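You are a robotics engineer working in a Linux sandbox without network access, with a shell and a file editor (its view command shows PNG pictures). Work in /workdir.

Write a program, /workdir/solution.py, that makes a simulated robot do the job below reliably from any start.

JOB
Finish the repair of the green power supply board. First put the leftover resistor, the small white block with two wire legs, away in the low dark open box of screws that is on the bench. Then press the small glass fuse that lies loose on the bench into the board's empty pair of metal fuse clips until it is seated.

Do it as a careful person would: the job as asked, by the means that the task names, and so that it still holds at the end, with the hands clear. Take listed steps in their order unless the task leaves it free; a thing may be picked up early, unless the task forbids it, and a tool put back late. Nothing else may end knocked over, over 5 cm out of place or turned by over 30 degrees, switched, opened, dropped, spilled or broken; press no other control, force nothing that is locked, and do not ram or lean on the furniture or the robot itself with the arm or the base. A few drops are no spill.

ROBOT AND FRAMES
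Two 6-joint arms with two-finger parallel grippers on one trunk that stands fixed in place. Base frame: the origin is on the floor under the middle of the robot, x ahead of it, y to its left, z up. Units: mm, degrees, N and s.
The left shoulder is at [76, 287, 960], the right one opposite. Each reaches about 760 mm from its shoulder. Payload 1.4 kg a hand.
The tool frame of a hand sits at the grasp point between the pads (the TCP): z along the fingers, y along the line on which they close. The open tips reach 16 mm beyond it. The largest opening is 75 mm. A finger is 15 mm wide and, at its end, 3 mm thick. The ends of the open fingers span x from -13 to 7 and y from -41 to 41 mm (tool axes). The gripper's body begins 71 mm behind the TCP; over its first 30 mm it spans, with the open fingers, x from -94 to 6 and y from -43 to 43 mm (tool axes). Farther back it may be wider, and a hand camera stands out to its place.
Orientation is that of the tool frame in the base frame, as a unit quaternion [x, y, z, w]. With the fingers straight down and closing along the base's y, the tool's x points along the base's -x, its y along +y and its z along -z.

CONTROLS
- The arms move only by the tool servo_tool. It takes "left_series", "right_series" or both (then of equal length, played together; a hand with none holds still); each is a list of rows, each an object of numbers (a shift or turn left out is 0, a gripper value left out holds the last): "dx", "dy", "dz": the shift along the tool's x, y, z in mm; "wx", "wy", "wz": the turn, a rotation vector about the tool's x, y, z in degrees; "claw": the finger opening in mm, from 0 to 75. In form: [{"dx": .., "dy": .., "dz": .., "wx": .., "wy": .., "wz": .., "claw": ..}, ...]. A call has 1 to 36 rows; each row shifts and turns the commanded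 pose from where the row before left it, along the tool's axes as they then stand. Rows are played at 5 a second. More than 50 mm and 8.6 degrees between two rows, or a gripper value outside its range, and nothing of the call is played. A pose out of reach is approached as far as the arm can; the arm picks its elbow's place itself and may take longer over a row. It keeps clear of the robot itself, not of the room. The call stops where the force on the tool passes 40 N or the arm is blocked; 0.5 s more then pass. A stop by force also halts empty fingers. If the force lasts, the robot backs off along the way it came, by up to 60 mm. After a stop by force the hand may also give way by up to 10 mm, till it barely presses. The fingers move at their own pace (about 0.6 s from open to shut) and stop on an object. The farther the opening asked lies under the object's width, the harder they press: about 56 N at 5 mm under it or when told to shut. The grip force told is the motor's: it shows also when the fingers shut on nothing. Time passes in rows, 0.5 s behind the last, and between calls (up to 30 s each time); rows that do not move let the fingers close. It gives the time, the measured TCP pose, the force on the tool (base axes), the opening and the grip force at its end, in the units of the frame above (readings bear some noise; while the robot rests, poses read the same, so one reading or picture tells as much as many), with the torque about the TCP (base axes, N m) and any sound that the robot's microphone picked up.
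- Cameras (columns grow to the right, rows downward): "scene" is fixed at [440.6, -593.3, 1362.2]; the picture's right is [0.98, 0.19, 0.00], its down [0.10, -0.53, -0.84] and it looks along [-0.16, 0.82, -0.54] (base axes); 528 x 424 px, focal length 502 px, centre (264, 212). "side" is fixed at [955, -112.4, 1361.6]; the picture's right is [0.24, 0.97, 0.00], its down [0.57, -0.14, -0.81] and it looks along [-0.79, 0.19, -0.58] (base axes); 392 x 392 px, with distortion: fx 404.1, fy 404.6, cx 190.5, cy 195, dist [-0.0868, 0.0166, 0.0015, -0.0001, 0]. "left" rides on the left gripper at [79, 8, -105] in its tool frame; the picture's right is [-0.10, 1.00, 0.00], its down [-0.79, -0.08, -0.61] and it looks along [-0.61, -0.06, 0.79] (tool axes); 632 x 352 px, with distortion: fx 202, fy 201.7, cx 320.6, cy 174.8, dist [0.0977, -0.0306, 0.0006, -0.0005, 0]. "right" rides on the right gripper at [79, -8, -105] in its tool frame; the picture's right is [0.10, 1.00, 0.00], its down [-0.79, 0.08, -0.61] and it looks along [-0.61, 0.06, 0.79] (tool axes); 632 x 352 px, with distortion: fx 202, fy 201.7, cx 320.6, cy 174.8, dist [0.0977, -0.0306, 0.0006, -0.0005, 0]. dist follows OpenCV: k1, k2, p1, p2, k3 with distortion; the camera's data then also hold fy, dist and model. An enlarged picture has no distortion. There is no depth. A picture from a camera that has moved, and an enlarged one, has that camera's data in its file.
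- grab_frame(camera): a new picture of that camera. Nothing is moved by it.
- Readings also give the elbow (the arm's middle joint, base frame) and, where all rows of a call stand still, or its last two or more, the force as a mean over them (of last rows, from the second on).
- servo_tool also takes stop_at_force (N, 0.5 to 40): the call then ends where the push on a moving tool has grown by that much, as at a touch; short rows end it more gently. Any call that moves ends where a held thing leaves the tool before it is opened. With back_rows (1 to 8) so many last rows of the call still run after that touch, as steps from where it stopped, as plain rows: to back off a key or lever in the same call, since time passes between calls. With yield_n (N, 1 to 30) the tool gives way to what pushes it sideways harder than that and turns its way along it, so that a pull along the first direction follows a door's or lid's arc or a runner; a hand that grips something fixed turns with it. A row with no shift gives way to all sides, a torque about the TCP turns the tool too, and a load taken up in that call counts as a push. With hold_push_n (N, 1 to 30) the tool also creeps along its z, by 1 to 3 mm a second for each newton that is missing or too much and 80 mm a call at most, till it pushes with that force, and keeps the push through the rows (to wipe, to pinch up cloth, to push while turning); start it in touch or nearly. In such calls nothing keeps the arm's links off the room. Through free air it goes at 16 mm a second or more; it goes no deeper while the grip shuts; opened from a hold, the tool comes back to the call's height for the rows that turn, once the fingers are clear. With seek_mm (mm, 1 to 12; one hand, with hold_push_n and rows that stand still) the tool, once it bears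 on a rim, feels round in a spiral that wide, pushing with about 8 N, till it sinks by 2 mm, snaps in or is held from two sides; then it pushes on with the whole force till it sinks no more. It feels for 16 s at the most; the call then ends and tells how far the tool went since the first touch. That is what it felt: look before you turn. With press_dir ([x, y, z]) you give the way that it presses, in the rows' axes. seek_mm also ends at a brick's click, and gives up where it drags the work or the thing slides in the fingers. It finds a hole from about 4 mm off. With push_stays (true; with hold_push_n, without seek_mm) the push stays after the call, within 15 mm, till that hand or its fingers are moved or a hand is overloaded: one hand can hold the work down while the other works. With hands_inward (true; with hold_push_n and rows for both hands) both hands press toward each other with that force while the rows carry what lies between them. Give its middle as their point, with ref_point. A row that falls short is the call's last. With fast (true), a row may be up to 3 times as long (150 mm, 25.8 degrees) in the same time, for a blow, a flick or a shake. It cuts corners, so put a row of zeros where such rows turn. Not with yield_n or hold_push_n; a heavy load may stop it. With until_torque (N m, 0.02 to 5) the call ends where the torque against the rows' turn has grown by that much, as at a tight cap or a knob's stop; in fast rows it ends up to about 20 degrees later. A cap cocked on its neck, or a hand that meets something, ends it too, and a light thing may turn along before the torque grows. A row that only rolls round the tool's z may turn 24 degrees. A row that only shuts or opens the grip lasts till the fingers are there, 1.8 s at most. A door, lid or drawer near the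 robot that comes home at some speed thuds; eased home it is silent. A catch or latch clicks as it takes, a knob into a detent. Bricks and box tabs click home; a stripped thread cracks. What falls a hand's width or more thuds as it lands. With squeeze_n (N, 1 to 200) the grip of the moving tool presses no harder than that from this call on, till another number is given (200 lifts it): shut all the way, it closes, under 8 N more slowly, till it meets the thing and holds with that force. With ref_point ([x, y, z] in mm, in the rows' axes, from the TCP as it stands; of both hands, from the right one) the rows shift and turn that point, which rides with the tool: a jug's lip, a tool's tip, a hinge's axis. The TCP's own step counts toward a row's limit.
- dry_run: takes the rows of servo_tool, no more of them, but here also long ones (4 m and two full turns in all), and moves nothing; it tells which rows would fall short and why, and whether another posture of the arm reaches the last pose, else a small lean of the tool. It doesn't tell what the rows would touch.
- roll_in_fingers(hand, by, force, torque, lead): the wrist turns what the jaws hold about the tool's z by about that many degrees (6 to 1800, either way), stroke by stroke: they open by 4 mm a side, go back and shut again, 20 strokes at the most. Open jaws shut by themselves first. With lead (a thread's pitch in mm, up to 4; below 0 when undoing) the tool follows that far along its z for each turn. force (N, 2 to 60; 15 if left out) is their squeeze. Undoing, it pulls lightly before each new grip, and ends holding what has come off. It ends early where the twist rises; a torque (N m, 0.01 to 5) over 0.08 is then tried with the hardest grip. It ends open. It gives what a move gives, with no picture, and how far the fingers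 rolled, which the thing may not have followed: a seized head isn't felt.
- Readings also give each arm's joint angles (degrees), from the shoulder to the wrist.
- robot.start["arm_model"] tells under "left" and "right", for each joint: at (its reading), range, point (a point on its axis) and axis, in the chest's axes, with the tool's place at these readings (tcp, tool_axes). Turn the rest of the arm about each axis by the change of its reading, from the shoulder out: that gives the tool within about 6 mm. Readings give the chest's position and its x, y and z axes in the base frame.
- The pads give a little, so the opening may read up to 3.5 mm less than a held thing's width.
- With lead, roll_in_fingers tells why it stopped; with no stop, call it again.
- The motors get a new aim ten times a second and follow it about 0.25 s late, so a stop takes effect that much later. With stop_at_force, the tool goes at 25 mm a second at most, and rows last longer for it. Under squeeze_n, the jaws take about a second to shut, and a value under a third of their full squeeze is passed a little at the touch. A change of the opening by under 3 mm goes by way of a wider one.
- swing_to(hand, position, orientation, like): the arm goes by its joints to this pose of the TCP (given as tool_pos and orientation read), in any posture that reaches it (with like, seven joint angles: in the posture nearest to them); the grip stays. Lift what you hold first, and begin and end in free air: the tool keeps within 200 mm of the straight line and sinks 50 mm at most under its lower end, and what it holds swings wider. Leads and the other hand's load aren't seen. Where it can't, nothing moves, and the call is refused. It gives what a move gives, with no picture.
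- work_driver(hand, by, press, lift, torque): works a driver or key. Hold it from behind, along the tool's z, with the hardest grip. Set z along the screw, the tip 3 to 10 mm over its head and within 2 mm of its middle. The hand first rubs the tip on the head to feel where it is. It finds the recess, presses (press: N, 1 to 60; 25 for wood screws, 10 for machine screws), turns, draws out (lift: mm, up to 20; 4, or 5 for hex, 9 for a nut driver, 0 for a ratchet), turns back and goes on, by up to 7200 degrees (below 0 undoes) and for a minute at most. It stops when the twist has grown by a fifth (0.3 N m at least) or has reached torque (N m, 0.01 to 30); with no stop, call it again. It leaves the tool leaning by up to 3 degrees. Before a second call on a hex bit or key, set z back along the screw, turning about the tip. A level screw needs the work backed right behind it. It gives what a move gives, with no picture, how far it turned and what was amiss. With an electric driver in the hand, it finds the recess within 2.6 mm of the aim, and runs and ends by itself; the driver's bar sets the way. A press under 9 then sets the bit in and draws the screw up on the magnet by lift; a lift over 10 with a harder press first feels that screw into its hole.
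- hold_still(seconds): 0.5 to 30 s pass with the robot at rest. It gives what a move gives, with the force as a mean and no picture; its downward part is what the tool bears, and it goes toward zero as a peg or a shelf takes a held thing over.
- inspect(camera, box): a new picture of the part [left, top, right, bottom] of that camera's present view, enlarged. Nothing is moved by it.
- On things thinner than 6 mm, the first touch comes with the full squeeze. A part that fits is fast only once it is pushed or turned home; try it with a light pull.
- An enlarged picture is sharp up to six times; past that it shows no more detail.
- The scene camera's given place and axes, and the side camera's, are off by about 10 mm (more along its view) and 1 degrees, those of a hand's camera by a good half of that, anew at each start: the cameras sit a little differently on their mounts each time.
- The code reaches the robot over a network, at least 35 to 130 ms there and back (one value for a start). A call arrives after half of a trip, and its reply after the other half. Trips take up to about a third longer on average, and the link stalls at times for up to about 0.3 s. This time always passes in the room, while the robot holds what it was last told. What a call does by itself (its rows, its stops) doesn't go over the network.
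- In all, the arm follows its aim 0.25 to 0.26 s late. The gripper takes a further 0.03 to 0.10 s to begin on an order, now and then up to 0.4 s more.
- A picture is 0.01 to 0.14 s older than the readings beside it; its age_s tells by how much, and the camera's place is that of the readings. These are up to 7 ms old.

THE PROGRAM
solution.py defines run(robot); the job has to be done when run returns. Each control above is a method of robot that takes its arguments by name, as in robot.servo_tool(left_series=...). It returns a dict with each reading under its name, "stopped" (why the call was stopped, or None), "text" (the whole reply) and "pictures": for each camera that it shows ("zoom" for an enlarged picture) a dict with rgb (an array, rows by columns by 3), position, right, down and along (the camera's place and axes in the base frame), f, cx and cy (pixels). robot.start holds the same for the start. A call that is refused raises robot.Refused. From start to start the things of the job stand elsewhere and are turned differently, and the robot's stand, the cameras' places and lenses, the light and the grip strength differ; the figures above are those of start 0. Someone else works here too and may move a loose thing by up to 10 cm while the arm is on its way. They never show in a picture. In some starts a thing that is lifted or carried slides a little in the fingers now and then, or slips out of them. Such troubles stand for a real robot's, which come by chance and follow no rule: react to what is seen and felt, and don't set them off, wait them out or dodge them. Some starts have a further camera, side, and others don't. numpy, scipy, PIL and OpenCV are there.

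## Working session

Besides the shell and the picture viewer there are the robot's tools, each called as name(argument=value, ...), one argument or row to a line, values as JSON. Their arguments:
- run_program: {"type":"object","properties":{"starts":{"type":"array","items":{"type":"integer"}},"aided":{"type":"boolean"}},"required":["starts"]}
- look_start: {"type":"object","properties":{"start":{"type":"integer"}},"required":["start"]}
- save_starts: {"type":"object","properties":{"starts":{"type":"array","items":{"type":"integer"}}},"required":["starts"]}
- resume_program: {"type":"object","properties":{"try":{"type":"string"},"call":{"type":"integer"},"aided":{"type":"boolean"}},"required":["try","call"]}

Start 0 reads:
clock: 0.0
left_tool_pos: [249.6, 112.9, 1022.9]
left_orientation: [0.001, 1.0, 0.001, 0.003]
left_ft_force: [0.0, 0.4, 0.0]
left_torque: [-0.02, 0.05, 0.01]
left_opening: 75.0
left_grasp_force: 0.0
left_joint angles: [38.9, 6.4, 0.0, 88.0, 85.4, 90.3, 38.8]
left_elbow: [98.9, 269.1, 1222.1]
right_tool_pos: [262.6, -70.5, 1023.6]
right_orientation: [-0.001, 1.0, 0.005, -0.001]
right_ft_force: [0.1, -0.8, 0.0]
right_torque: [0.04, -0.01, 0.01]
right_opening: 75.0
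right_grasp_force: 0.0
right_joint angles: [42.7, 14.9, 0.0, 77.7, 87.0, 89.5, 42.6]
right_elbow: [125.0, -239.8, 1215.0]
chest position: [-0.1, 0.1, 960.0]
chest axes: [[1.0, -0.0002, 0.0], [0.0002, 1.0, 0.0], [0.0, 0.0, 1.0]]
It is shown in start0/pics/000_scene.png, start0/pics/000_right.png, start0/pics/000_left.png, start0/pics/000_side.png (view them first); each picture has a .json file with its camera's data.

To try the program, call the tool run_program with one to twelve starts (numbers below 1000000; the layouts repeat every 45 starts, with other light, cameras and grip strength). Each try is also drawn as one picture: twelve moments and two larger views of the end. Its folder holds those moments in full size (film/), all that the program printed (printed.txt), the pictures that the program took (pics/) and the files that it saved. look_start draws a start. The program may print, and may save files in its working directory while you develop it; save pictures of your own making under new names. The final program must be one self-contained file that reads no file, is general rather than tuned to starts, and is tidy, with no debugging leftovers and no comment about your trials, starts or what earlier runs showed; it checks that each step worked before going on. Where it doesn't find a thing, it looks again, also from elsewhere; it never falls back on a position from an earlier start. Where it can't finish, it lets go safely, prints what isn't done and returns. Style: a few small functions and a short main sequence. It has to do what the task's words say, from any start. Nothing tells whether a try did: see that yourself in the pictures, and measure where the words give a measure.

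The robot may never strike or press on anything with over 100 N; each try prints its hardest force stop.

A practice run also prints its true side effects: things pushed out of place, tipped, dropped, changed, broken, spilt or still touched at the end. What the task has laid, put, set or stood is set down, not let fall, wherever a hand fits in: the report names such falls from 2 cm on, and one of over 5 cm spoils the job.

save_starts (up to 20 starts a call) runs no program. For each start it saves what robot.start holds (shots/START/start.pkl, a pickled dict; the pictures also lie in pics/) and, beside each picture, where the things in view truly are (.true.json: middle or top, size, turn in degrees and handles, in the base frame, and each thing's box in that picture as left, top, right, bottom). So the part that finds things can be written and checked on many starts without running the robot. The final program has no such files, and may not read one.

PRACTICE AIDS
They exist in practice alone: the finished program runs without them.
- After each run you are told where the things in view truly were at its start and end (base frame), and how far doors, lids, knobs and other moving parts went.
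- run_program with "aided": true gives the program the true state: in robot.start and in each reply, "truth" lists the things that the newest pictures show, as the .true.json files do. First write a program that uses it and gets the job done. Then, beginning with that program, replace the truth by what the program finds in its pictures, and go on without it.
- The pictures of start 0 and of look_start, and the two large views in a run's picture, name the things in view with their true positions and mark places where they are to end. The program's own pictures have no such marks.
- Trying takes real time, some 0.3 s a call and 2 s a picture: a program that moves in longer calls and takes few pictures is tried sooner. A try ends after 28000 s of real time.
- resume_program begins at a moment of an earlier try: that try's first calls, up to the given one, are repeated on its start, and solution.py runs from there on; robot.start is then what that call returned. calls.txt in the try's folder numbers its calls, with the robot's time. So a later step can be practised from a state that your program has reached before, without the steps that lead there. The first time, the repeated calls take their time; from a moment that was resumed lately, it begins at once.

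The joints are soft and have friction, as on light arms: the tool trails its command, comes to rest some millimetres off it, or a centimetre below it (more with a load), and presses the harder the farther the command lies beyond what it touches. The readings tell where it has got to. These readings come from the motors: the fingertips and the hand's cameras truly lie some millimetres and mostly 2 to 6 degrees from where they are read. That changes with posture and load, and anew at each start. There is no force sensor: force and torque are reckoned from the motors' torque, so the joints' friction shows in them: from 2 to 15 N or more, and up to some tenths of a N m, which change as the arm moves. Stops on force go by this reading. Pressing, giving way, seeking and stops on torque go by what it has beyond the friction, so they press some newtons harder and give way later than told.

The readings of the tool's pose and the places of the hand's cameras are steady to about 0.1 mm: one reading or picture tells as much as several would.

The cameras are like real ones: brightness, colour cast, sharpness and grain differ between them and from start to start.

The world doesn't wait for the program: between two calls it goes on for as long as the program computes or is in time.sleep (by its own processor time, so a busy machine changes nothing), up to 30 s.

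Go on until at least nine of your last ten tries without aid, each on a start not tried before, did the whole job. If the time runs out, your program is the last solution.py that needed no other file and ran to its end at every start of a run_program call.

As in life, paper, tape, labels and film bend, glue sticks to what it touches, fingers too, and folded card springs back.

```bash
cd /workdir; ls -laR . | head -50; cat start0/pics/*.json; nproc; free -g; python3 -c "import numpy, scipy, cv2, PIL; print(numpy.__version__, scipy.__version__, cv2.__version__, PIL.__version__)"; python3 --version; pip list 2>/dev/null
```

```text
.:
total 16
drwxr-xr-x  4 agent agent 4096 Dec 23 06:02 .
drwxr-xr-x 22 root  root  4096 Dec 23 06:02 ..
drwxr-xr-x  2 agent agent 4096 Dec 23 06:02 pics
drwxr-xr-x  3 agent agent 4096 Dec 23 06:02 start0

./pics:
total 8
drwxr-xr-x 2 agent agent 4096 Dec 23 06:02 .
drwxr-xr-x 4 agent agent 4096 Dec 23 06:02 ..

./start0:
total 12
drwxr-xr-x 3 agent agent 4096 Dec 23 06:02 .
drwxr-xr-x 4 agent agent 4096 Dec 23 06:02 ..
drwxr-xr-x 2 agent agent 4096 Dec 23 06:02 pics

./start0/pics:
total 1196
drwxr-xr-x 2 agent agent   4096 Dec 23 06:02 .
drwxr-xr-x 3 agent agent   4096 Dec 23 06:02 ..
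-rw-r--r-- 1 agent agent    273 Jan  1  1970 000_left.json
-rw-r--r-- 1 agent agent 320576 Jan  1  1970 000_left.png
-rw-r--r-- 1 agent agent    274 Jan  1  1970 000_right.json
-rw-r--r-- 1 agent agent 314108 Jan  1  1970 000_right.png
-rw-r--r-- 1 agent agent    196 Jan  1  1970 000_scene.json
-rw-r--r-- 1 agent agent 356373 Jan  1  1970 000_scene.png
-rw-r--r-- 1 agent agent    275 Jan  1  1970 000_side.json
-rw-r--r-- 1 agent agent 200388 Jan  1  1970 000_side.png
{"position": [169.6, 120.8, 1127.5], "right": [0.0994, 0.995, 0.0018], "down": [0.7838, -0.0794, 0.616], "along": [0.613, -0.0598, -0.7878], "f": 202.0, "cx": 320.6, "cy": 174.8, "fy": 201.7, "dist": [0.0977, -0.0306, 0.0006, -0.0005, 0], "model": "radial", "age_s": 0.021}{"position": [183.5, -79.8, 1129.1], "right": [-0.0991, 0.995, 0.0096], "down": [0.7884, 0.0726, 0.6109], "along": [0.6071, 0.0681, -0.7917], "f": 202.0, "cx": 320.6, "cy": 174.8, "fy": 201.7, "dist": [0.0977, -0.0306, 0.0006, -0.0005, 0], "model": "radial", "age_s": 0.034}{"position": [440.6, -593.3, 1362.2], "right": [0.9823, 0.1873, 0.0], "down": [0.1019, -0.5346, -0.8389], "along": [-0.1571, 0.8241, -0.5443], "f": 501.5, "cx": 264.0, "cy": 212.0, "age_s": 0.097}{"position": [955.0, -112.4, 1361.6], "right": [0.2379, 0.9713, 0.0], "down": [0.5656, -0.1385, -0.8129], "along": [-0.7896, 0.1934, -0.5824], "f": 404.1, "cx": 190.5, "cy": 195.0, "fy": 404.6, "dist": [-0.0868, 0.0166, 0.0015, -0.0001, 0], "model": "radial", "age_s": 0.115}2
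               total        used        free      shared  buff/cache   available
Mem:               3           0           3           0           0           3
Swap:              0           0           0
2.3.5 1.16.1 4.12.0 12.3.0
Python 3.13.15
```

View /workdir/start0/pics/000_scene.png

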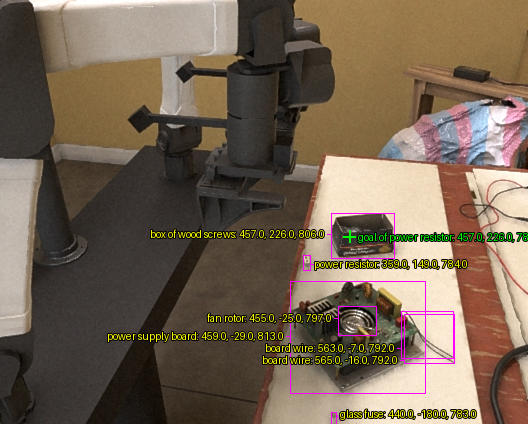

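View /workdir/start0/pics/000_right.png

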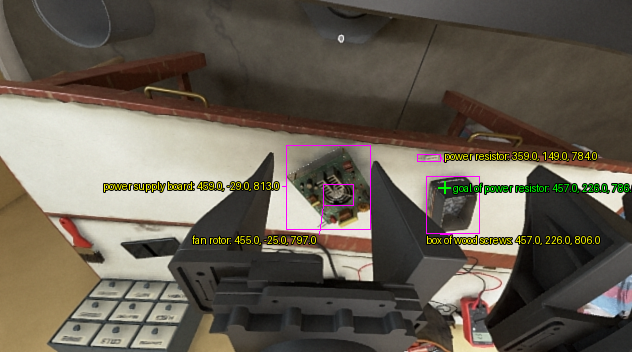

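View /workdir/start0/pics/000_left.png

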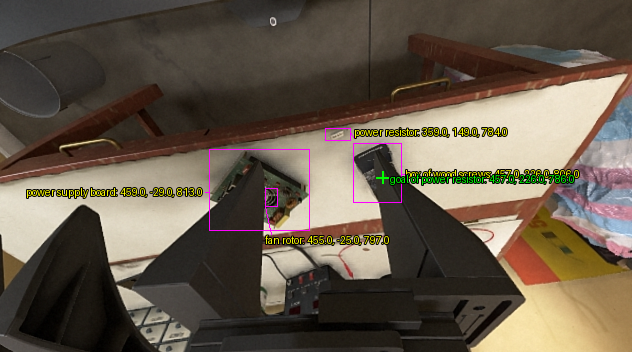

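View /workdir/start0/pics/000_side.png

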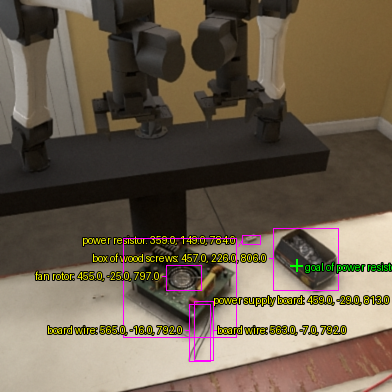

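save_starts(
  starts=[0,1,2,3,4,5,6,7,8,9,10,11,12,13,14,15,16,17,18,19],
)

```text
shots/0: start.pkl, pics/000_scene.true.json, pics/000_right.true.json, pics/000_left.true.json, pics/000_side.true.json
shots/1: start.pkl, pics/000_scene.true.json, pics/000_right.true.json, pics/000_left.true.json, pics/000_side.true.json
shots/2: start.pkl, pics/000_scene.true.json, pics/000_right.true.json, pics/000_left.true.json, pics/000_side.true.json
shots/3: start.pkl, pics/000_scene.true.json, pics/000_right.true.json, pics/000_left.true.json, pics/000_side.true.json
shots/4: start.pkl, pics/000_scene.true.json, pics/000_right.true.json, pics/000_left.true.json, pics/000_side.true.json
shots/5: start.pkl, pics/000_scene.true.json, pics/000_right.true.json, pics/000_left.true.json, pics/000_side.true.json
shots/6: start.pkl, pics/000_scene.true.json, pics/000_right.true.json, pics/000_left.true.json, pics/000_side.true.json
shots/7: start.pkl, pics/000_scene.true.json, pics/000_right.true.json, pics/000_left.true.json, pics/000_side.true.json
shots/8: start.pkl, pics/000_scene.true.json, pics/000_right.true.json, pics/000_left.true.json, pics/000_side.true.json
shots/9: start.pkl, pics/000_scene.true.json, pics/000_right.true.json, pics/000_left.true.json, pics/000_side.true.json
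shots/10: start.pkl, pics/000_scene.true.json, pics/000_right.true.json, pics/000_left.true.json, pics/000_side.true.json
shots/11: start.pkl, pics/000_scene.true.json, pics/000_right.true.json, pics/000_left.true.json, pics/000_side.true.json
shots/12: start.pkl, pics/000_scene.true.json, pics/000_right.true.json, pics/000_left.true.json, pics/000_side.true.json
shots/13: start.pkl, pics/000_scene.true.json, pics/000_right.true.json, pics/000_left.true.json, pics/000_side.true.json
shots/14: start.pkl, pics/000_scene.true.json, pics/000_right.true.json, pics/000_left.true.json, pics/000_side.true.json
shots/15: start.pkl, pics/000_scene.true.json, pics/000_right.true.json, pics/000_left.true.json, pics/000_side.true.json
shots/16: start.pkl, pics/000_scene.true.json, pics/000_right.true.json, pics/000_left.true.json, pics/000_side.true.json
shots/17: start.pkl, pics/000_scene.true.json, pics/000_right.true.json, pics/000_left.true.json, pics/000_side.true.json
shots/18: start.pkl, pics/000_scene.true.json, pics/000_right.true.json, pics/000_left.true.json, pics/000_side.true.json
shots/19: start.pkl, pics/000_scene.true.json, pics/000_right.true.json, pics/000_left.true.json, pics/000_side.true.json
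```

```bash
cd /workdir; for c in scene right left side; do cat shots/0/pics/000_$c.true.json; echo; done; ls shots/0/pics; python3 -c "
import pickle
s=pickle.load(open('shots/0/start.pkl','rb'))
for k,v in s.items():
    if k=='pictures':
        for c,p in v.items(): print(c,{a:(b.shape if a=='rgb' else b) for a,b in p.items()})
    else: print(k,repr(v))
"
```

```text
{"time_s": 0.0, "things": [{"name": "power resistor", "centre": [359.0, 149.0, 784.0], "size": [54.0, 10.0, 9.0], "yaw": 105.0, "tilt": 0, "foot_top_z": [780.0, 789.0], "box": [303, 255, 310, 270]}, {"name": "box of wood screws", "centre": [457.0, 226.0, 806.0], "size": [112.0, 72.0, 52.0], "yaw": -160.0, "tilt": 0, "foot_top_z": [780.0, 832.0], "box": [331, 213, 394, 258]}, {"name": "power supply board", "centre": [459.0, -29.0, 813.0], "size": [152.0, 146.0, 67.0], "yaw": 40.0, "tilt": 0, "foot_top_z": [780.0, 847.0], "box": [290, 281, 425, 393]}, {"name": "fan rotor", "centre": [455.0, -25.0, 797.0], "moves": "turns", "axis": [0.0, 0.0, 1.0], "pivot": [455.0, -25.0, 796.0], "now": -0.0, "shut_open": [0.0, 360.0], "box": [338, 306, 376, 335]}, {"name": "glass fuse", "centre": [440.0, -180.0, 783.0], "size": [20.0, 5.0, 5.0], "yaw": -90.0, "tilt": 0, "foot_top_z": [780.0, 785.0], "box": [331, 412, 336, 424]}, {"name": "board wire", "centre": [563.0, -7.0, 792.0], "corners": [[605.0, -36.0, 781.0], [532.0, 12.0, 815.0], [525.0, 8.0, 817.0], [605.0, -36.0, 781.0]], "top_z": 817.0, "box": [401, 311, 453, 358]}, {"name": "board wire", "centre": [565.0, -16.0, 792.0], "corners": [[605.0, -46.0, 781.0], [538.0, 6.0, 815.0], [530.0, 2.0, 817.0], [605.0, -46.0, 781.0]], "top_z": 817.0, "box": [404, 314, 454, 363]}]}
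{"time_s": 0.0, "things": [{"name": "power resistor", "centre": [359.0, 149.0, 784.0], "size": [54.0, 10.0, 9.0], "yaw": 105.0, "tilt": 0, "foot_top_z": [780.0, 789.0], "box": [417, 154, 440, 161]}, {"name": "box of wood screws", "centre": [457.0, 226.0, 806.0], "size": [112.0, 72.0, 52.0], "yaw": -160.0, "tilt": 0, "foot_top_z": [780.0, 832.0], "box": [426, 176, 479, 233]}, {"name": "power supply board", "centre": [459.0, -29.0, 813.0], "size": [152.0, 146.0, 67.0], "yaw": 40.0, "tilt": 0, "foot_top_z": [780.0, 847.0], "box": [286, 145, 370, 229]}, {"name": "fan rotor", "centre": [455.0, -25.0, 797.0], "moves": "turns", "axis": [0.0, 0.0, 1.0], "pivot": [455.0, -25.0, 796.0], "now": -0.0, "shut_open": [0.0, 360.0], "box": [323, 184, 353, 205]}, {"name": "glass fuse", "centre": [440.0, -180.0, 783.0], "size": [20.0, 5.0, 5.0], "yaw": -90.0, "tilt": 0, "foot_top_z": [780.0, 785.0]}, {"name": "board wire", "centre": [563.0, -7.0, 792.0], "corners": [[605.0, -36.0, 781.0], [532.0, 12.0, 815.0], [525.0, 8.0, 817.0], [605.0, -36.0, 781.0]], "top_z": 817.0}, {"name": "board wire", "centre": [565.0, -16.0, 792.0], "corners": [[605.0, -46.0, 781.0], [538.0, 6.0, 815.0], [530.0, 2.0, 817.0], [605.0, -46.0, 781.0]], "top_z": 817.0}]}
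{"time_s": 0.0, "things": [{"name": "power resistor", "centre": [359.0, 149.0, 784.0], "size": [54.0, 10.0, 9.0], "yaw": 105.0, "tilt": 0, "foot_top_z": [780.0, 789.0], "box": [325, 128, 350, 140]}, {"name": "box of wood screws", "centre": [457.0, 226.0, 806.0], "size": [112.0, 72.0, 52.0], "yaw": -160.0, "tilt": 0, "foot_top_z": [780.0, 832.0], "box": [353, 143, 401, 202]}, {"name": "power supply board", "centre": [459.0, -29.0, 813.0], "size": [152.0, 146.0, 67.0], "yaw": 40.0, "tilt": 0, "foot_top_z": [780.0, 847.0], "box": [209, 149, 309, 230]}, {"name": "fan rotor", "centre": [455.0, -25.0, 797.0], "moves": "turns", "axis": [0.0, 0.0, 1.0], "pivot": [455.0, -25.0, 796.0], "now": -0.0, "shut_open": [0.0, 360.0], "box": [265, 188, 277, 206]}, {"name": "glass fuse", "centre": [440.0, -180.0, 783.0], "size": [20.0, 5.0, 5.0], "yaw": -90.0, "tilt": 0, "foot_top_z": [780.0, 785.0]}, {"name": "board wire", "centre": [563.0, -7.0, 792.0], "corners": [[605.0, -36.0, 781.0], [532.0, 12.0, 815.0], [525.0, 8.0, 817.0], [605.0, -36.0, 781.0]], "top_z": 817.0}, {"name": "board wire", "centre": [565.0, -16.0, 792.0], "corners": [[605.0, -46.0, 781.0], [538.0, 6.0, 815.0], [530.0, 2.0, 817.0], [605.0, -46.0, 781.0]], "top_z": 817.0}]}
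{"time_s": 0.0, "things": [{"name": "power resistor", "centre": [359.0, 149.0, 784.0], "size": [54.0, 10.0, 9.0], "yaw": 105.0, "tilt": 0, "foot_top_z": [780.0, 789.0], "box": [242, 235, 260, 244]}, {"name": "box of wood screws", "centre": [457.0, 226.0, 806.0], "size": [112.0, 72.0, 52.0], "yaw": -160.0, "tilt": 0, "foot_top_z": [780.0, 832.0], "box": [273, 228, 338, 290]}, {"name": "power supply board", "centre": [459.0, -29.0, 813.0], "size": [152.0, 146.0, 67.0], "yaw": 40.0, "tilt": 0, "foot_top_z": [780.0, 847.0], "box": [123, 238, 236, 337]}, {"name": "fan rotor", "centre": [455.0, -25.0, 797.0], "moves": "turns", "axis": [0.0, 0.0, 1.0], "pivot": [455.0, -25.0, 796.0], "now": -0.0, "shut_open": [0.0, 360.0], "box": [166, 265, 201, 290]}, {"name": "glass fuse", "centre": [440.0, -180.0, 783.0], "size": [20.0, 5.0, 5.0], "yaw": -90.0, "tilt": 0, "foot_top_z": [780.0, 785.0]}, {"name": "board wire", "centre": [563.0, -7.0, 792.0], "corners": [[605.0, -36.0, 781.0], [532.0, 12.0, 815.0], [525.0, 8.0, 817.0], [605.0, -36.0, 781.0]], "top_z": 817.0, "box": [194, 301, 213, 360]}, {"name": "board wire", "centre": [565.0, -16.0, 792.0], "corners": [[605.0, -46.0, 781.0], [538.0, 6.0, 815.0], [530.0, 2.0, 817.0], [605.0, -46.0, 781.0]], "top_z": 817.0, "box": [189, 304, 210, 361]}]}
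000_left.json
000_left.png
000_left.true.json
000_right.json
000_right.png
000_right.true.json
000_scene.json
000_scene.png
000_scene.true.json
000_side.json
000_side.png
000_side.true.json
stopped None
text 'clock: 0.0\nleft_tool_pos: [249.6, 112.9, 1022.9]\nleft_orientation: [0.001, 1.0, 0.001, 0.003]\nleft_ft_force: [0.0, 0.4, 0.0]\nleft_torque: [-0.02, 0.05, 0.01]\nleft_opening: 75.0\nleft_grasp_force: 0.0\nleft_joint angles: [38.9, 6.4, 0.0, 88.0, 85.4, 90.3, 38.8]\nleft_elbow: [98.9, 269.1, 1222.1]\nright_tool_pos: [262.6, -70.5, 1023.6]\nright_orientation: [-0.001, 1.0, 0.005, -0.001]\nright_ft_force: [0.1, -0.8, 0.0]\nright_torque: [0.04, -0.01, 0.01]\nright_opening: 75.0\nright_grasp_force: 0.0\nright_joint angles: [42.7, 14.9, 0.0, 77.7, 87.0, 89.5, 42.6]\nright_elbow: [125.0, -239.8, 1215.0]\nchest position: [-0.1, 0.1, 960.0]\nchest axes: [[1.0, -0.0002, 0.0], [0.0002, 1.0, 0.0], [0.0, 0.0, 1.0]]'
clock 0.0
left_tool_pos [249.6, 112.9, 1022.9]
left_orientation [0.001, 1.0, 0.001, 0.003]
left_ft_force [0.0, 0.4, 0.0]
left_torque [-0.02, 0.05, 0.01]
left_opening 75.0
left_grasp_force 0.0
left_joint angles [38.9, 6.4, 0.0, 88.0, 85.4, 90.3, 38.8]
left_elbow [98.9, 269.1, 1222.1]
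right_tool_pos [262.6, -70.5, 1023.6]
right_orientation [-0.001, 1.0, 0.005, -0.001]
right_ft_force [0.1, -0.8, 0.0]
right_torque [0.04, -0.01, 0.01]
right_opening 75.0
right_grasp_force 0.0
right_joint angles [42.7, 14.9, 0.0, 77.7, 87.0, 89.5, 42.6]
right_elbow [125.0, -239.8, 1215.0]
chest position [-0.1, 0.1, 960.0]
chest axes [[1.0, -0.0002, 0.0], [0.0002, 1.0, 0.0], [0.0, 0.0, 1.0]]
scene {'position': array([ 440.6, -593.3, 1362.2]), 'right': array([0.9823, 0.1873, 0.    ]), 'down': array([ 0.1019, -0.5346, -0.8389]), 'along': array([-0.1571,  0.8241, -0.5443]), 'f': 501.5, 'cx': 264.0, 'cy': 212.0, 'age_s': 0.097, 'rgb': (424, 528, 3)}
right {'position': array([ 183.5,  -79.8, 1129.1]), 'right': array([-0.0991,  0.995 ,  0.0096]), 'down': array([0.7884, 0.0726, 0.6109]), 'along': array([ 0.6071,  0.0681, -0.7917]), 'f': 202.0, 'cx': 320.6, 'cy': 174.8, 'fy': 201.7, 'dist': array([ 0.0977, -0.0306,  0.0006, -0.0005,  0.    ]), 'model': 'radial', 'age_s': 0.034, 'rgb': (352, 632, 3)}
left {'position': array([ 169.6,  120.8, 1127.5]), 'right': array([0.0994, 0.995 , 0.0018]), 'down': array([ 0.7838, -0.0794,  0.616 ]), 'along': array([ 0.613 , -0.0598, -0.7878]), 'f': 202.0, 'cx': 320.6, 'cy': 174.8, 'fy': 201.7, 'dist': array([ 0.0977, -0.0306,  0.0006, -0.0005,  0.    ]), 'model': 'radial', 'age_s': 0.021, 'rgb': (352, 632, 3)}
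side {'position': array([ 955. , -112.4, 1361.6]), 'right': array([0.2379, 0.9713, 0.    ]), 'down': array([ 0.5656, -0.1385, -0.8129]), 'along': array([-0.7896,  0.1934, -0.5824]), 'f': 404.1, 'cx': 190.5, 'cy': 195.0, 'fy': 404.6, 'dist': array([-0.0868,  0.0166,  0.0015, -0.0001,  0.    ]), 'model': 'radial', 'age_s': 0.115, 'rgb': (392, 392, 3)}
arm_model {'left': {'at': [38.86, 6.43, 0.0, 87.96, 85.42, 90.33, 38.76], 'range': [[-148.0, 173.0], [-88.0, 118.0], [0.0, 0.0], [2.0, 175.0], [-88.0, 88.0], [2.0, 178.0], [-118.0, 118.0]], 'point': [[60.0, 300.0, -40.9], [75.6, 287.4, 0.0], [75.6, 287.4, 0.0], [98.6, 268.9, 262.3], [292.4, 112.7, 303.4], [323.3, 87.8, 229.6], [292.8, 112.7, 194.1]], 'axis': [[0.0, 0.0, -1.0], [0.6275, 0.7786, 0.0], [0.0, 0.0, 0.0], [0.6275, 0.7786, 0.0], [0.6275, 0.7786, 0.0], [0.7786, -0.6275, 0.0034], [-0.0063, -0.0023, 1.0]], 'slides': [False, False, False, False, False, False, False], 'tcp': [249.6, 113.0, 62.9], 'tool_axes': [[-1.0, 0.0018, -0.0063], [0.0018, 1.0, 0.0024], [0.0063, 0.0023, -1.0]]}, 'right': {'at': [42.71, 14.94, 0.0, 77.65, 87.04, 89.52, 42.61], 'range': [[-148.0, 173.0], [-88.0, 118.0], [0.0, 0.0], [2.0, 175.0], [-88.0, 88.0], [2.0, 178.0], [-118.0, 118.0]], 'point': [[60.0, -300.0, -40.9], [74.7, -286.4, 0.0], [74.7, -286.4, 0.0], [124.7, -240.3, 255.1], [306.5, -72.4, 303.9], [335.9, -45.3, 230.2], [306.9, -71.7, 194.6]], 'axis': [[0.0, 0.0, 1.0], [-0.6783, 0.7348, 0.0], [0.0, 0.0, 0.0], [-0.6783, 0.7348, 0.0], [-0.6783, 0.7348, 0.0], [-0.7348, -0.6782, -0.0064], [-0.001, 0.0105, -0.9999]], 'slides': [False, False, False, False, False, False, False], 'tcp': [262.7, -70.4, 63.7], 'tool_axes': [[-1.0, -0.0018, 0.001], [-0.0018, 0.9999, 0.0105], [-0.001, 0.0105, -0.9999]]}}
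```

save_starts(
  starts=[20,21,22,23,24,25,26,27,28,29,30,31,32,33,34,35,36,37,38,39],
)

```text
shots/20: start.pkl, pics/000_scene.true.json, pics/000_right.true.json, pics/000_left.true.json, pics/000_side.true.json
shots/21: start.pkl, pics/000_scene.true.json, pics/000_right.true.json, pics/000_left.true.json, pics/000_side.true.json
shots/22: start.pkl, pics/000_scene.true.json, pics/000_right.true.json, pics/000_left.true.json, pics/000_side.true.json
shots/23: start.pkl, pics/000_scene.true.json, pics/000_right.true.json, pics/000_left.true.json, pics/000_side.true.json
shots/24: start.pkl, pics/000_scene.true.json, pics/000_right.true.json, pics/000_left.true.json, pics/000_side.true.json
shots/25: start.pkl, pics/000_scene.true.json, pics/000_right.true.json, pics/000_left.true.json, pics/000_side.true.json
shots/26: start.pkl, pics/000_scene.true.json, pics/000_right.true.json, pics/000_left.true.json, pics/000_side.true.json
shots/27: start.pkl, pics/000_scene.true.json, pics/000_right.true.json, pics/000_left.true.json, pics/000_side.true.json
shots/28: start.pkl, pics/000_scene.true.json, pics/000_right.true.json, pics/000_left.true.json, pics/000_side.true.json
shots/29: start.pkl, pics/000_scene.true.json, pics/000_right.true.json, pics/000_left.true.json, pics/000_side.true.json
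shots/30: start.pkl, pics/000_scene.true.json, pics/000_right.true.json, pics/000_left.true.json, pics/000_side.true.json
shots/31: start.pkl, pics/000_scene.true.json, pics/000_right.true.json, pics/000_left.true.json, pics/000_side.true.json
shots/32: start.pkl, pics/000_scene.true.json, pics/000_right.true.json, pics/000_left.true.json, pics/000_side.true.json
shots/33: start.pkl, pics/000_scene.true.json, pics/000_right.true.json, pics/000_left.true.json, pics/000_side.true.json
shots/34: start.pkl, pics/000_scene.true.json, pics/000_right.true.json, pics/000_left.true.json, pics/000_side.true.json
shots/35: start.pkl, pics/000_scene.true.json, pics/000_right.true.json, pics/000_left.true.json, pics/000_side.true.json
shots/36: start.pkl, pics/000_scene.true.json, pics/000_right.true.json, pics/000_left.true.json, pics/000_side.true.json
shots/37: start.pkl, pics/000_scene.true.json, pics/000_right.true.json, pics/000_left.true.json, pics/000_side.true.json
shots/38: start.pkl, pics/000_scene.true.json, pics/000_right.true.json, pics/000_left.true.json, pics/000_side.true.json
shots/39: start.pkl, pics/000_scene.true.json, pics/000_right.true.json, pics/000_left.true.json, pics/000_side.true.json
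```

```bash
cd /workdir; cat > table.py <<'E'
import json,glob,pickle,os
import numpy as np
for s in sorted(int(x) for x in os.listdir('shots')):
    th={}
    for f in glob.glob(f'shots/{s}/pics/*.true.json'):
        c=f.split('_')[-1].split('.')[0]
        for t in json.load(open(f))['things']:
            e=th.setdefault(t['name'],dict(t,seen=''))
            if 'box' in t: e['seen']+=c[0] if c!='side' else 'd'
    st=pickle.load(open(f'shots/{s}/start.pkl','rb'))
    o=f'{s:3d} '
    for n in ['power resistor','box of wood screws','power supply board','glass fuse']:
        t=th.get(n)
        if t is None: o+=' NONE |'; continue
        o+='%4d %4d %4d y%4d %s %-4s|'%(*t['centre'],t['yaw'],'x'.join(str(int(v)) for v in t['size']),''.join(sorted(t['seen'])))
    print(o, [k for k in ('scene','side') if k in st.get('pictures',st)], set(th)-{'power resistor','box of wood screws','power supply board','glass fuse','fan rotor','board wire'})
E
python3 table.py
```

```text
  0  359  149  784 y 105 54x10x9 dlrs| 457  226  806 y-160 112x72x52 dlrs| 459  -29  813 y  40 152x146x67 dlrs| 440 -180  783 y -90 20x5x5 s   | ['scene', 'side'] set()
  1  424   61  784 y 142 54x10x9 dlrs| 579  188  806 y -82 112x72x52 dlrs| 587  -22  813 y  55 152x146x67 dlrs| 490 -180  783 y -90 20x5x5 ds  | ['scene', 'side'] set()
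  2  306   55  784 y 178 54x10x9 dlrs| 408  285  806 y  94 112x72x52 dlrs| 485   24  813 y  32 152x146x67 dlrs| 390 -130  783 y -90 20x5x5 s   | ['scene', 'side'] set()
  3  394  272  784 y  31 54x10x9 dls | 539  266  806 y 171 112x72x52 dlrs| 440   13  813 y 146 152x146x67 dlrs| 440 -130  783 y -90 20x5x5 rs  | ['scene', 'side'] {'right bench drawer', 'mobile phone', 'iron cord', 'air gun hose'}
  4  327   90  784 y -28 54x10x9 dlrs| 446  220  806 y 145 112x72x52 dlrs| 469  -74  813 y -23 152x146x67 dlrs| 390 -230  783 y -90 20x5x5 d   | ['scene', 'side'] {'left bench drawer', 'air gun hose'}
  5  366  280  784 y  81 54x10x9 dlrs| 506  357  806 y-170 112x72x52 dlrs| 454    4  813 y -18 152x146x67 dlrs| NONE | ['scene', 'side'] {'left bench drawer'}
  6  314  213  784 y -25 54x10x9 dlrs| 474  270  806 y  81 112x72x52 dlrs| 478   40  813 y 163 152x146x67 dlrs| NONE | ['scene', 'side'] {'left bench drawer'}
  7  325  159  784 y-170 54x10x9 dlrs| 365  267  806 y 169 112x72x52 dlrs| 475   -9  813 y 112 152x146x67 dlrs| NONE | ['scene', 'side'] {'left bench drawer'}
  8  439  238  784 y  77 54x10x9 dlrs| 549  280  806 y  64 112x72x52 dlrs| 549  -18  813 y -89 152x146x67 dlrs| NONE | ['scene', 'side'] set()
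  9  517  134  784 y-108 54x10x9 dls | 557  250  806 y  56 112x72x52 dlrs| 459   -2  813 y -94 152x146x67 dlrs| NONE | ['scene', 'side'] set()
 10  462  145  784 y  10 54x10x9 dlrs| 573  282  806 y 155 112x72x52 drs | 464    2  813 y-128 152x146x67 dlrs| 440 -130  783 y -90 20x5x5 r   | ['scene', 'side'] {'right bench drawer', 'iron cord', 'mobile phone', 'air gun hose', 'charging plug'}
 11  373  214  784 y -70 54x10x9 dlrs| 443  247  806 y -90 112x72x52 dlrs| 371    5  813 y -54 152x146x67 dlrs| 390 -180  783 y -90 20x5x5 ls  | ['scene', 'side'] {'left bench drawer'}
 12  365   96  784 y  71 54x10x9 dlrs| 532  143  806 y  13 112x72x52 dlrs| 532  -33  813 y  95 152x146x67 dlrs| NONE | ['scene', 'side'] set()
 13  458  185  784 y 104 54x10x9 dlrs| 565  244  806 y -91 112x72x52 dlrs| 457  -66  813 y -91 152x146x67 dlrs| 490 -180  783 y -90 20x5x5 d   | ['scene', 'side'] set()
 14  423  261  784 y-103 54x10x9 dlrs| 555  148  806 y  -8 112x72x52 dlrs| 414  -56  813 y -17 152x146x67 dlrs| 440 -180  783 y -90 20x5x5 s   | ['scene', 'side'] set()
 15  475  218  784 y 107 54x10x9 dlrs| 585  343  806 y 110 112x72x52 dlrs| 477   25  813 y -10 152x146x67 dlrs| 490 -130  783 y -90 20x5x5 s   | ['scene', 'side'] set()
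 16  312  196  784 y-143 54x10x9 dlrs| 423  159  806 y-175 112x72x52 dlrs| 488   12  813 y-103 152x146x67 dlrs| NONE | ['scene', 'side'] set()
 17  420  171  784 y  72 54x10x9 dlrs| 443  323  806 y 178 112x72x52 dlrs| 509   -6  813 y-158 152x146x67 dlrs| 440 -130  783 y -90 20x5x5 s   | ['scene', 'side'] {'left bench drawer'}
 18  391   58  784 y-162 54x10x9 dlrs| 464  292  806 y-163 112x72x52 dlrs| 454  -71  813 y 170 152x146x67 dlrs| 440 -180  783 y -90 20x5x5 d   | ['scene', 'side'] set()
 19  389  166  784 y-150 54x10x9 dlrs| 543  229  806 y 124 112x72x52 drs | 527  -53  813 y  -8 152x146x67 dlrs| 440 -180  783 y -90 20x5x5 d   | ['scene', 'side'] set()
 20  366  117  784 y  31 54x10x9 dlrs| 548  267  806 y 113 112x72x52 dlrs| 461    6  813 y-177 152x146x67 dlrs| NONE | ['scene', 'side'] set()
 21  329  281  784 y  78 54x10x9 dls | 542  257  806 y -34 112x72x52 dlrs| 451  -18  813 y  70 152x146x67 dlrs| 390 -180  783 y -90 20x5x5 r   | ['scene', 'side'] {'right bench drawer', 'left bench drawer', 'iron cord', 'mobile phone', 'air gun hose', 'charging plug'}
 22  366  137  784 y-174 54x10x9 dlrs| 504  236  806 y  25 112x72x52 dlrs| 481  -95  813 y-140 152x146x67 dlrs| NONE | ['scene', 'side'] set()
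 23  361  164  784 y -49 54x10x9 dlrs| 510  147  806 y  -7 112x72x52 dlrs| 516    0  813 y  80 152x146x67 dlrs| NONE | ['scene', 'side'] set()
 24  432  201  784 y  81 54x10x9 dlrs| 560  135  806 y -54 112x72x52 dlrs| 481  -34  813 y-167 152x146x67 dlrs| NONE | ['scene', 'side'] set()
 25  389  -21  784 y -53 54x10x9 dlrs| 492  240  806 y  57 112x72x52 dlrs| 556  -58  813 y  92 152x146x67 dlrs| NONE | ['scene', 'side'] set()
 26  413  180  784 y-169 54x10x9 dlrs| 593  167  806 y -26 112x72x52 dls | 442  -64  813 y  19 152x146x67 dlrs| 440 -180  783 y -90 20x5x5 d   | ['scene', 'side'] set()
 27  327   99  784 y  56 54x10x9 dlrs| 414  249  806 y 136 112x72x52 dlrs| 401  -50  813 y -17 152x146x67 dlrs| 390 -180  783 y -90 20x5x5 ls  | ['scene', 'side'] {'left bench drawer'}
 28  441   76  784 y -73 54x10x9 dlrs| 471  197  806 y -95 112x72x52 dlrs| 584  -54  813 y  -9 152x146x67 dlrs| 490 -230  783 y -90 20x5x5 s   | ['scene', 'side'] set()
 29  373  208  784 y 179 54x10x9 dlrs| 552  139  806 y  44 112x72x52 dlrs| 497  -54  813 y-173 152x146x67 dlrs| 440 -180  783 y -90 20x5x5 ds  | ['scene', 'side'] set()
 30  361  224  784 y-134 54x10x9 dlrs| 512  219  806 y 167 112x72x52 dlrs| 403  -57  813 y  83 152x146x67 dlrs| 440 -180  783 y -90 20x5x5 d   | ['scene', 'side'] set()
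 31  376  -40  784 y  87 54x10x9 dlrs| 576   75  806 y  39 112x72x52 dls | 488 -107  814 y -73 152x146x67 dlrs| NONE | ['scene', 'side'] set()
 32  301  199  784 y  49 54x10x9 dlrs| 527  153  806 y  29 112x72x52 dlrs| 467  -22  813 y-108 152x146x67 dlrs| 390 -230  783 y -90 20x5x5 s   | ['scene', 'side'] {'left bench drawer'}
 33  359  227  784 y -10 54x10x9 dlrs| 516  226  806 y -22 112x72x52 dlrs| 497  -57  813 y  64 152x146x67 dlrs| 390 -180  783 y -90 20x5x5 l   | ['scene', 'side'] set()
 34  455  166  784 y -60 54x10x9 dlrs| 507  322  806 y-167 112x72x52 dlrs| 518    6  813 y 107 152x146x67 dlrs| NONE | ['scene', 'side'] set()
 35  405  212  784 y 116 54x10x9 dlrs| 503  228  806 y  13 112x72x52 dlrs| 556  -38  813 y-139 152x146x67 dlrs| 490 -180  783 y -90 20x5x5 s   | ['scene', 'side'] set()
 36  451   69  784 y 161 54x10x9 dlrs| 483  224  806 y-171 112x72x52 dlrs| 508  -53  813 y -84 152x146x67 dlrs| 490 -230  783 y -90 20x5x5 s   | ['scene', 'side'] set()
 37  397  200  784 y -61 54x10x9 dlrs| 537  152  806 y-145 112x72x52 dlrs| 463  -26  813 y-125 152x146x67 dlrs| 440 -180  783 y -90 20x5x5 s   | ['scene', 'side'] set()
 38  351   81  784 y -71 54x10x9 dlrs| 536  167  806 y-174 112x72x52 dlrs| 505   -7  813 y  -7 152x146x67 dlrs| 440 -130  783 y -90 20x5x5 ds  | ['scene', 'side'] set()
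 39  416  225  784 y  46 54x10x9 dlrs| 585  253  806 y 157 112x72x52 drs | 431  -57  813 y-155 152x146x67 dlrs| 440 -180  783 y -90 20x5x5 s   | ['scene', 'side'] set()
```

```bash
cd /workdir; cat > mont.py <<'E'
import sys,cv2,numpy as np
def mont(files,cols,out,scale=1.0,labels=None):
    ims=[cv2.imread(f) if isinstance(f,str) else f for f in files]
    ims=[cv2.resize(i,None,fx=scale,fy=scale,interpolation=cv2.INTER_AREA if scale<1 else cv2.INTER_CUBIC) for i in ims]
    h=max(i.shape[0] for i in ims); w=max(i.shape[1] for i in ims)
    rows=(len(ims)+cols-1)//cols
    M=np.zeros((rows*h,cols*w,3),np.uint8)
    for k,i in enumerate(ims):
        r,c=divmod(k,cols); M[r*h:r*h+i.shape[0],c*w:c*w+i.shape[1]]=i
        if labels: cv2.putText(M,str(labels[k]),(c*w+3,r*h+14),0,0.5,(0,255,255),1)
    cv2.imwrite(out,M)
if __name__=='__main__':
    mont(sys.argv[4:],int(sys.argv[2]),sys.argv[1],float(sys.argv[3]),[f.split('/')[-1][:-4] if 'shots' not in f else f.split('/')[1] for f in sys.argv[4:]])
E
mkdir -p v; python3 mont.py v/a.png 3 1 shots/{0,1,2,3,4,5,6,7,8}/pics/000_scene.png;  python3 mont.py v/b.png 3 1 shots/{0,1,2,3,4,5,6,7,8,9,10,11}/pics/000_right.png
```

```text
(no output)
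```

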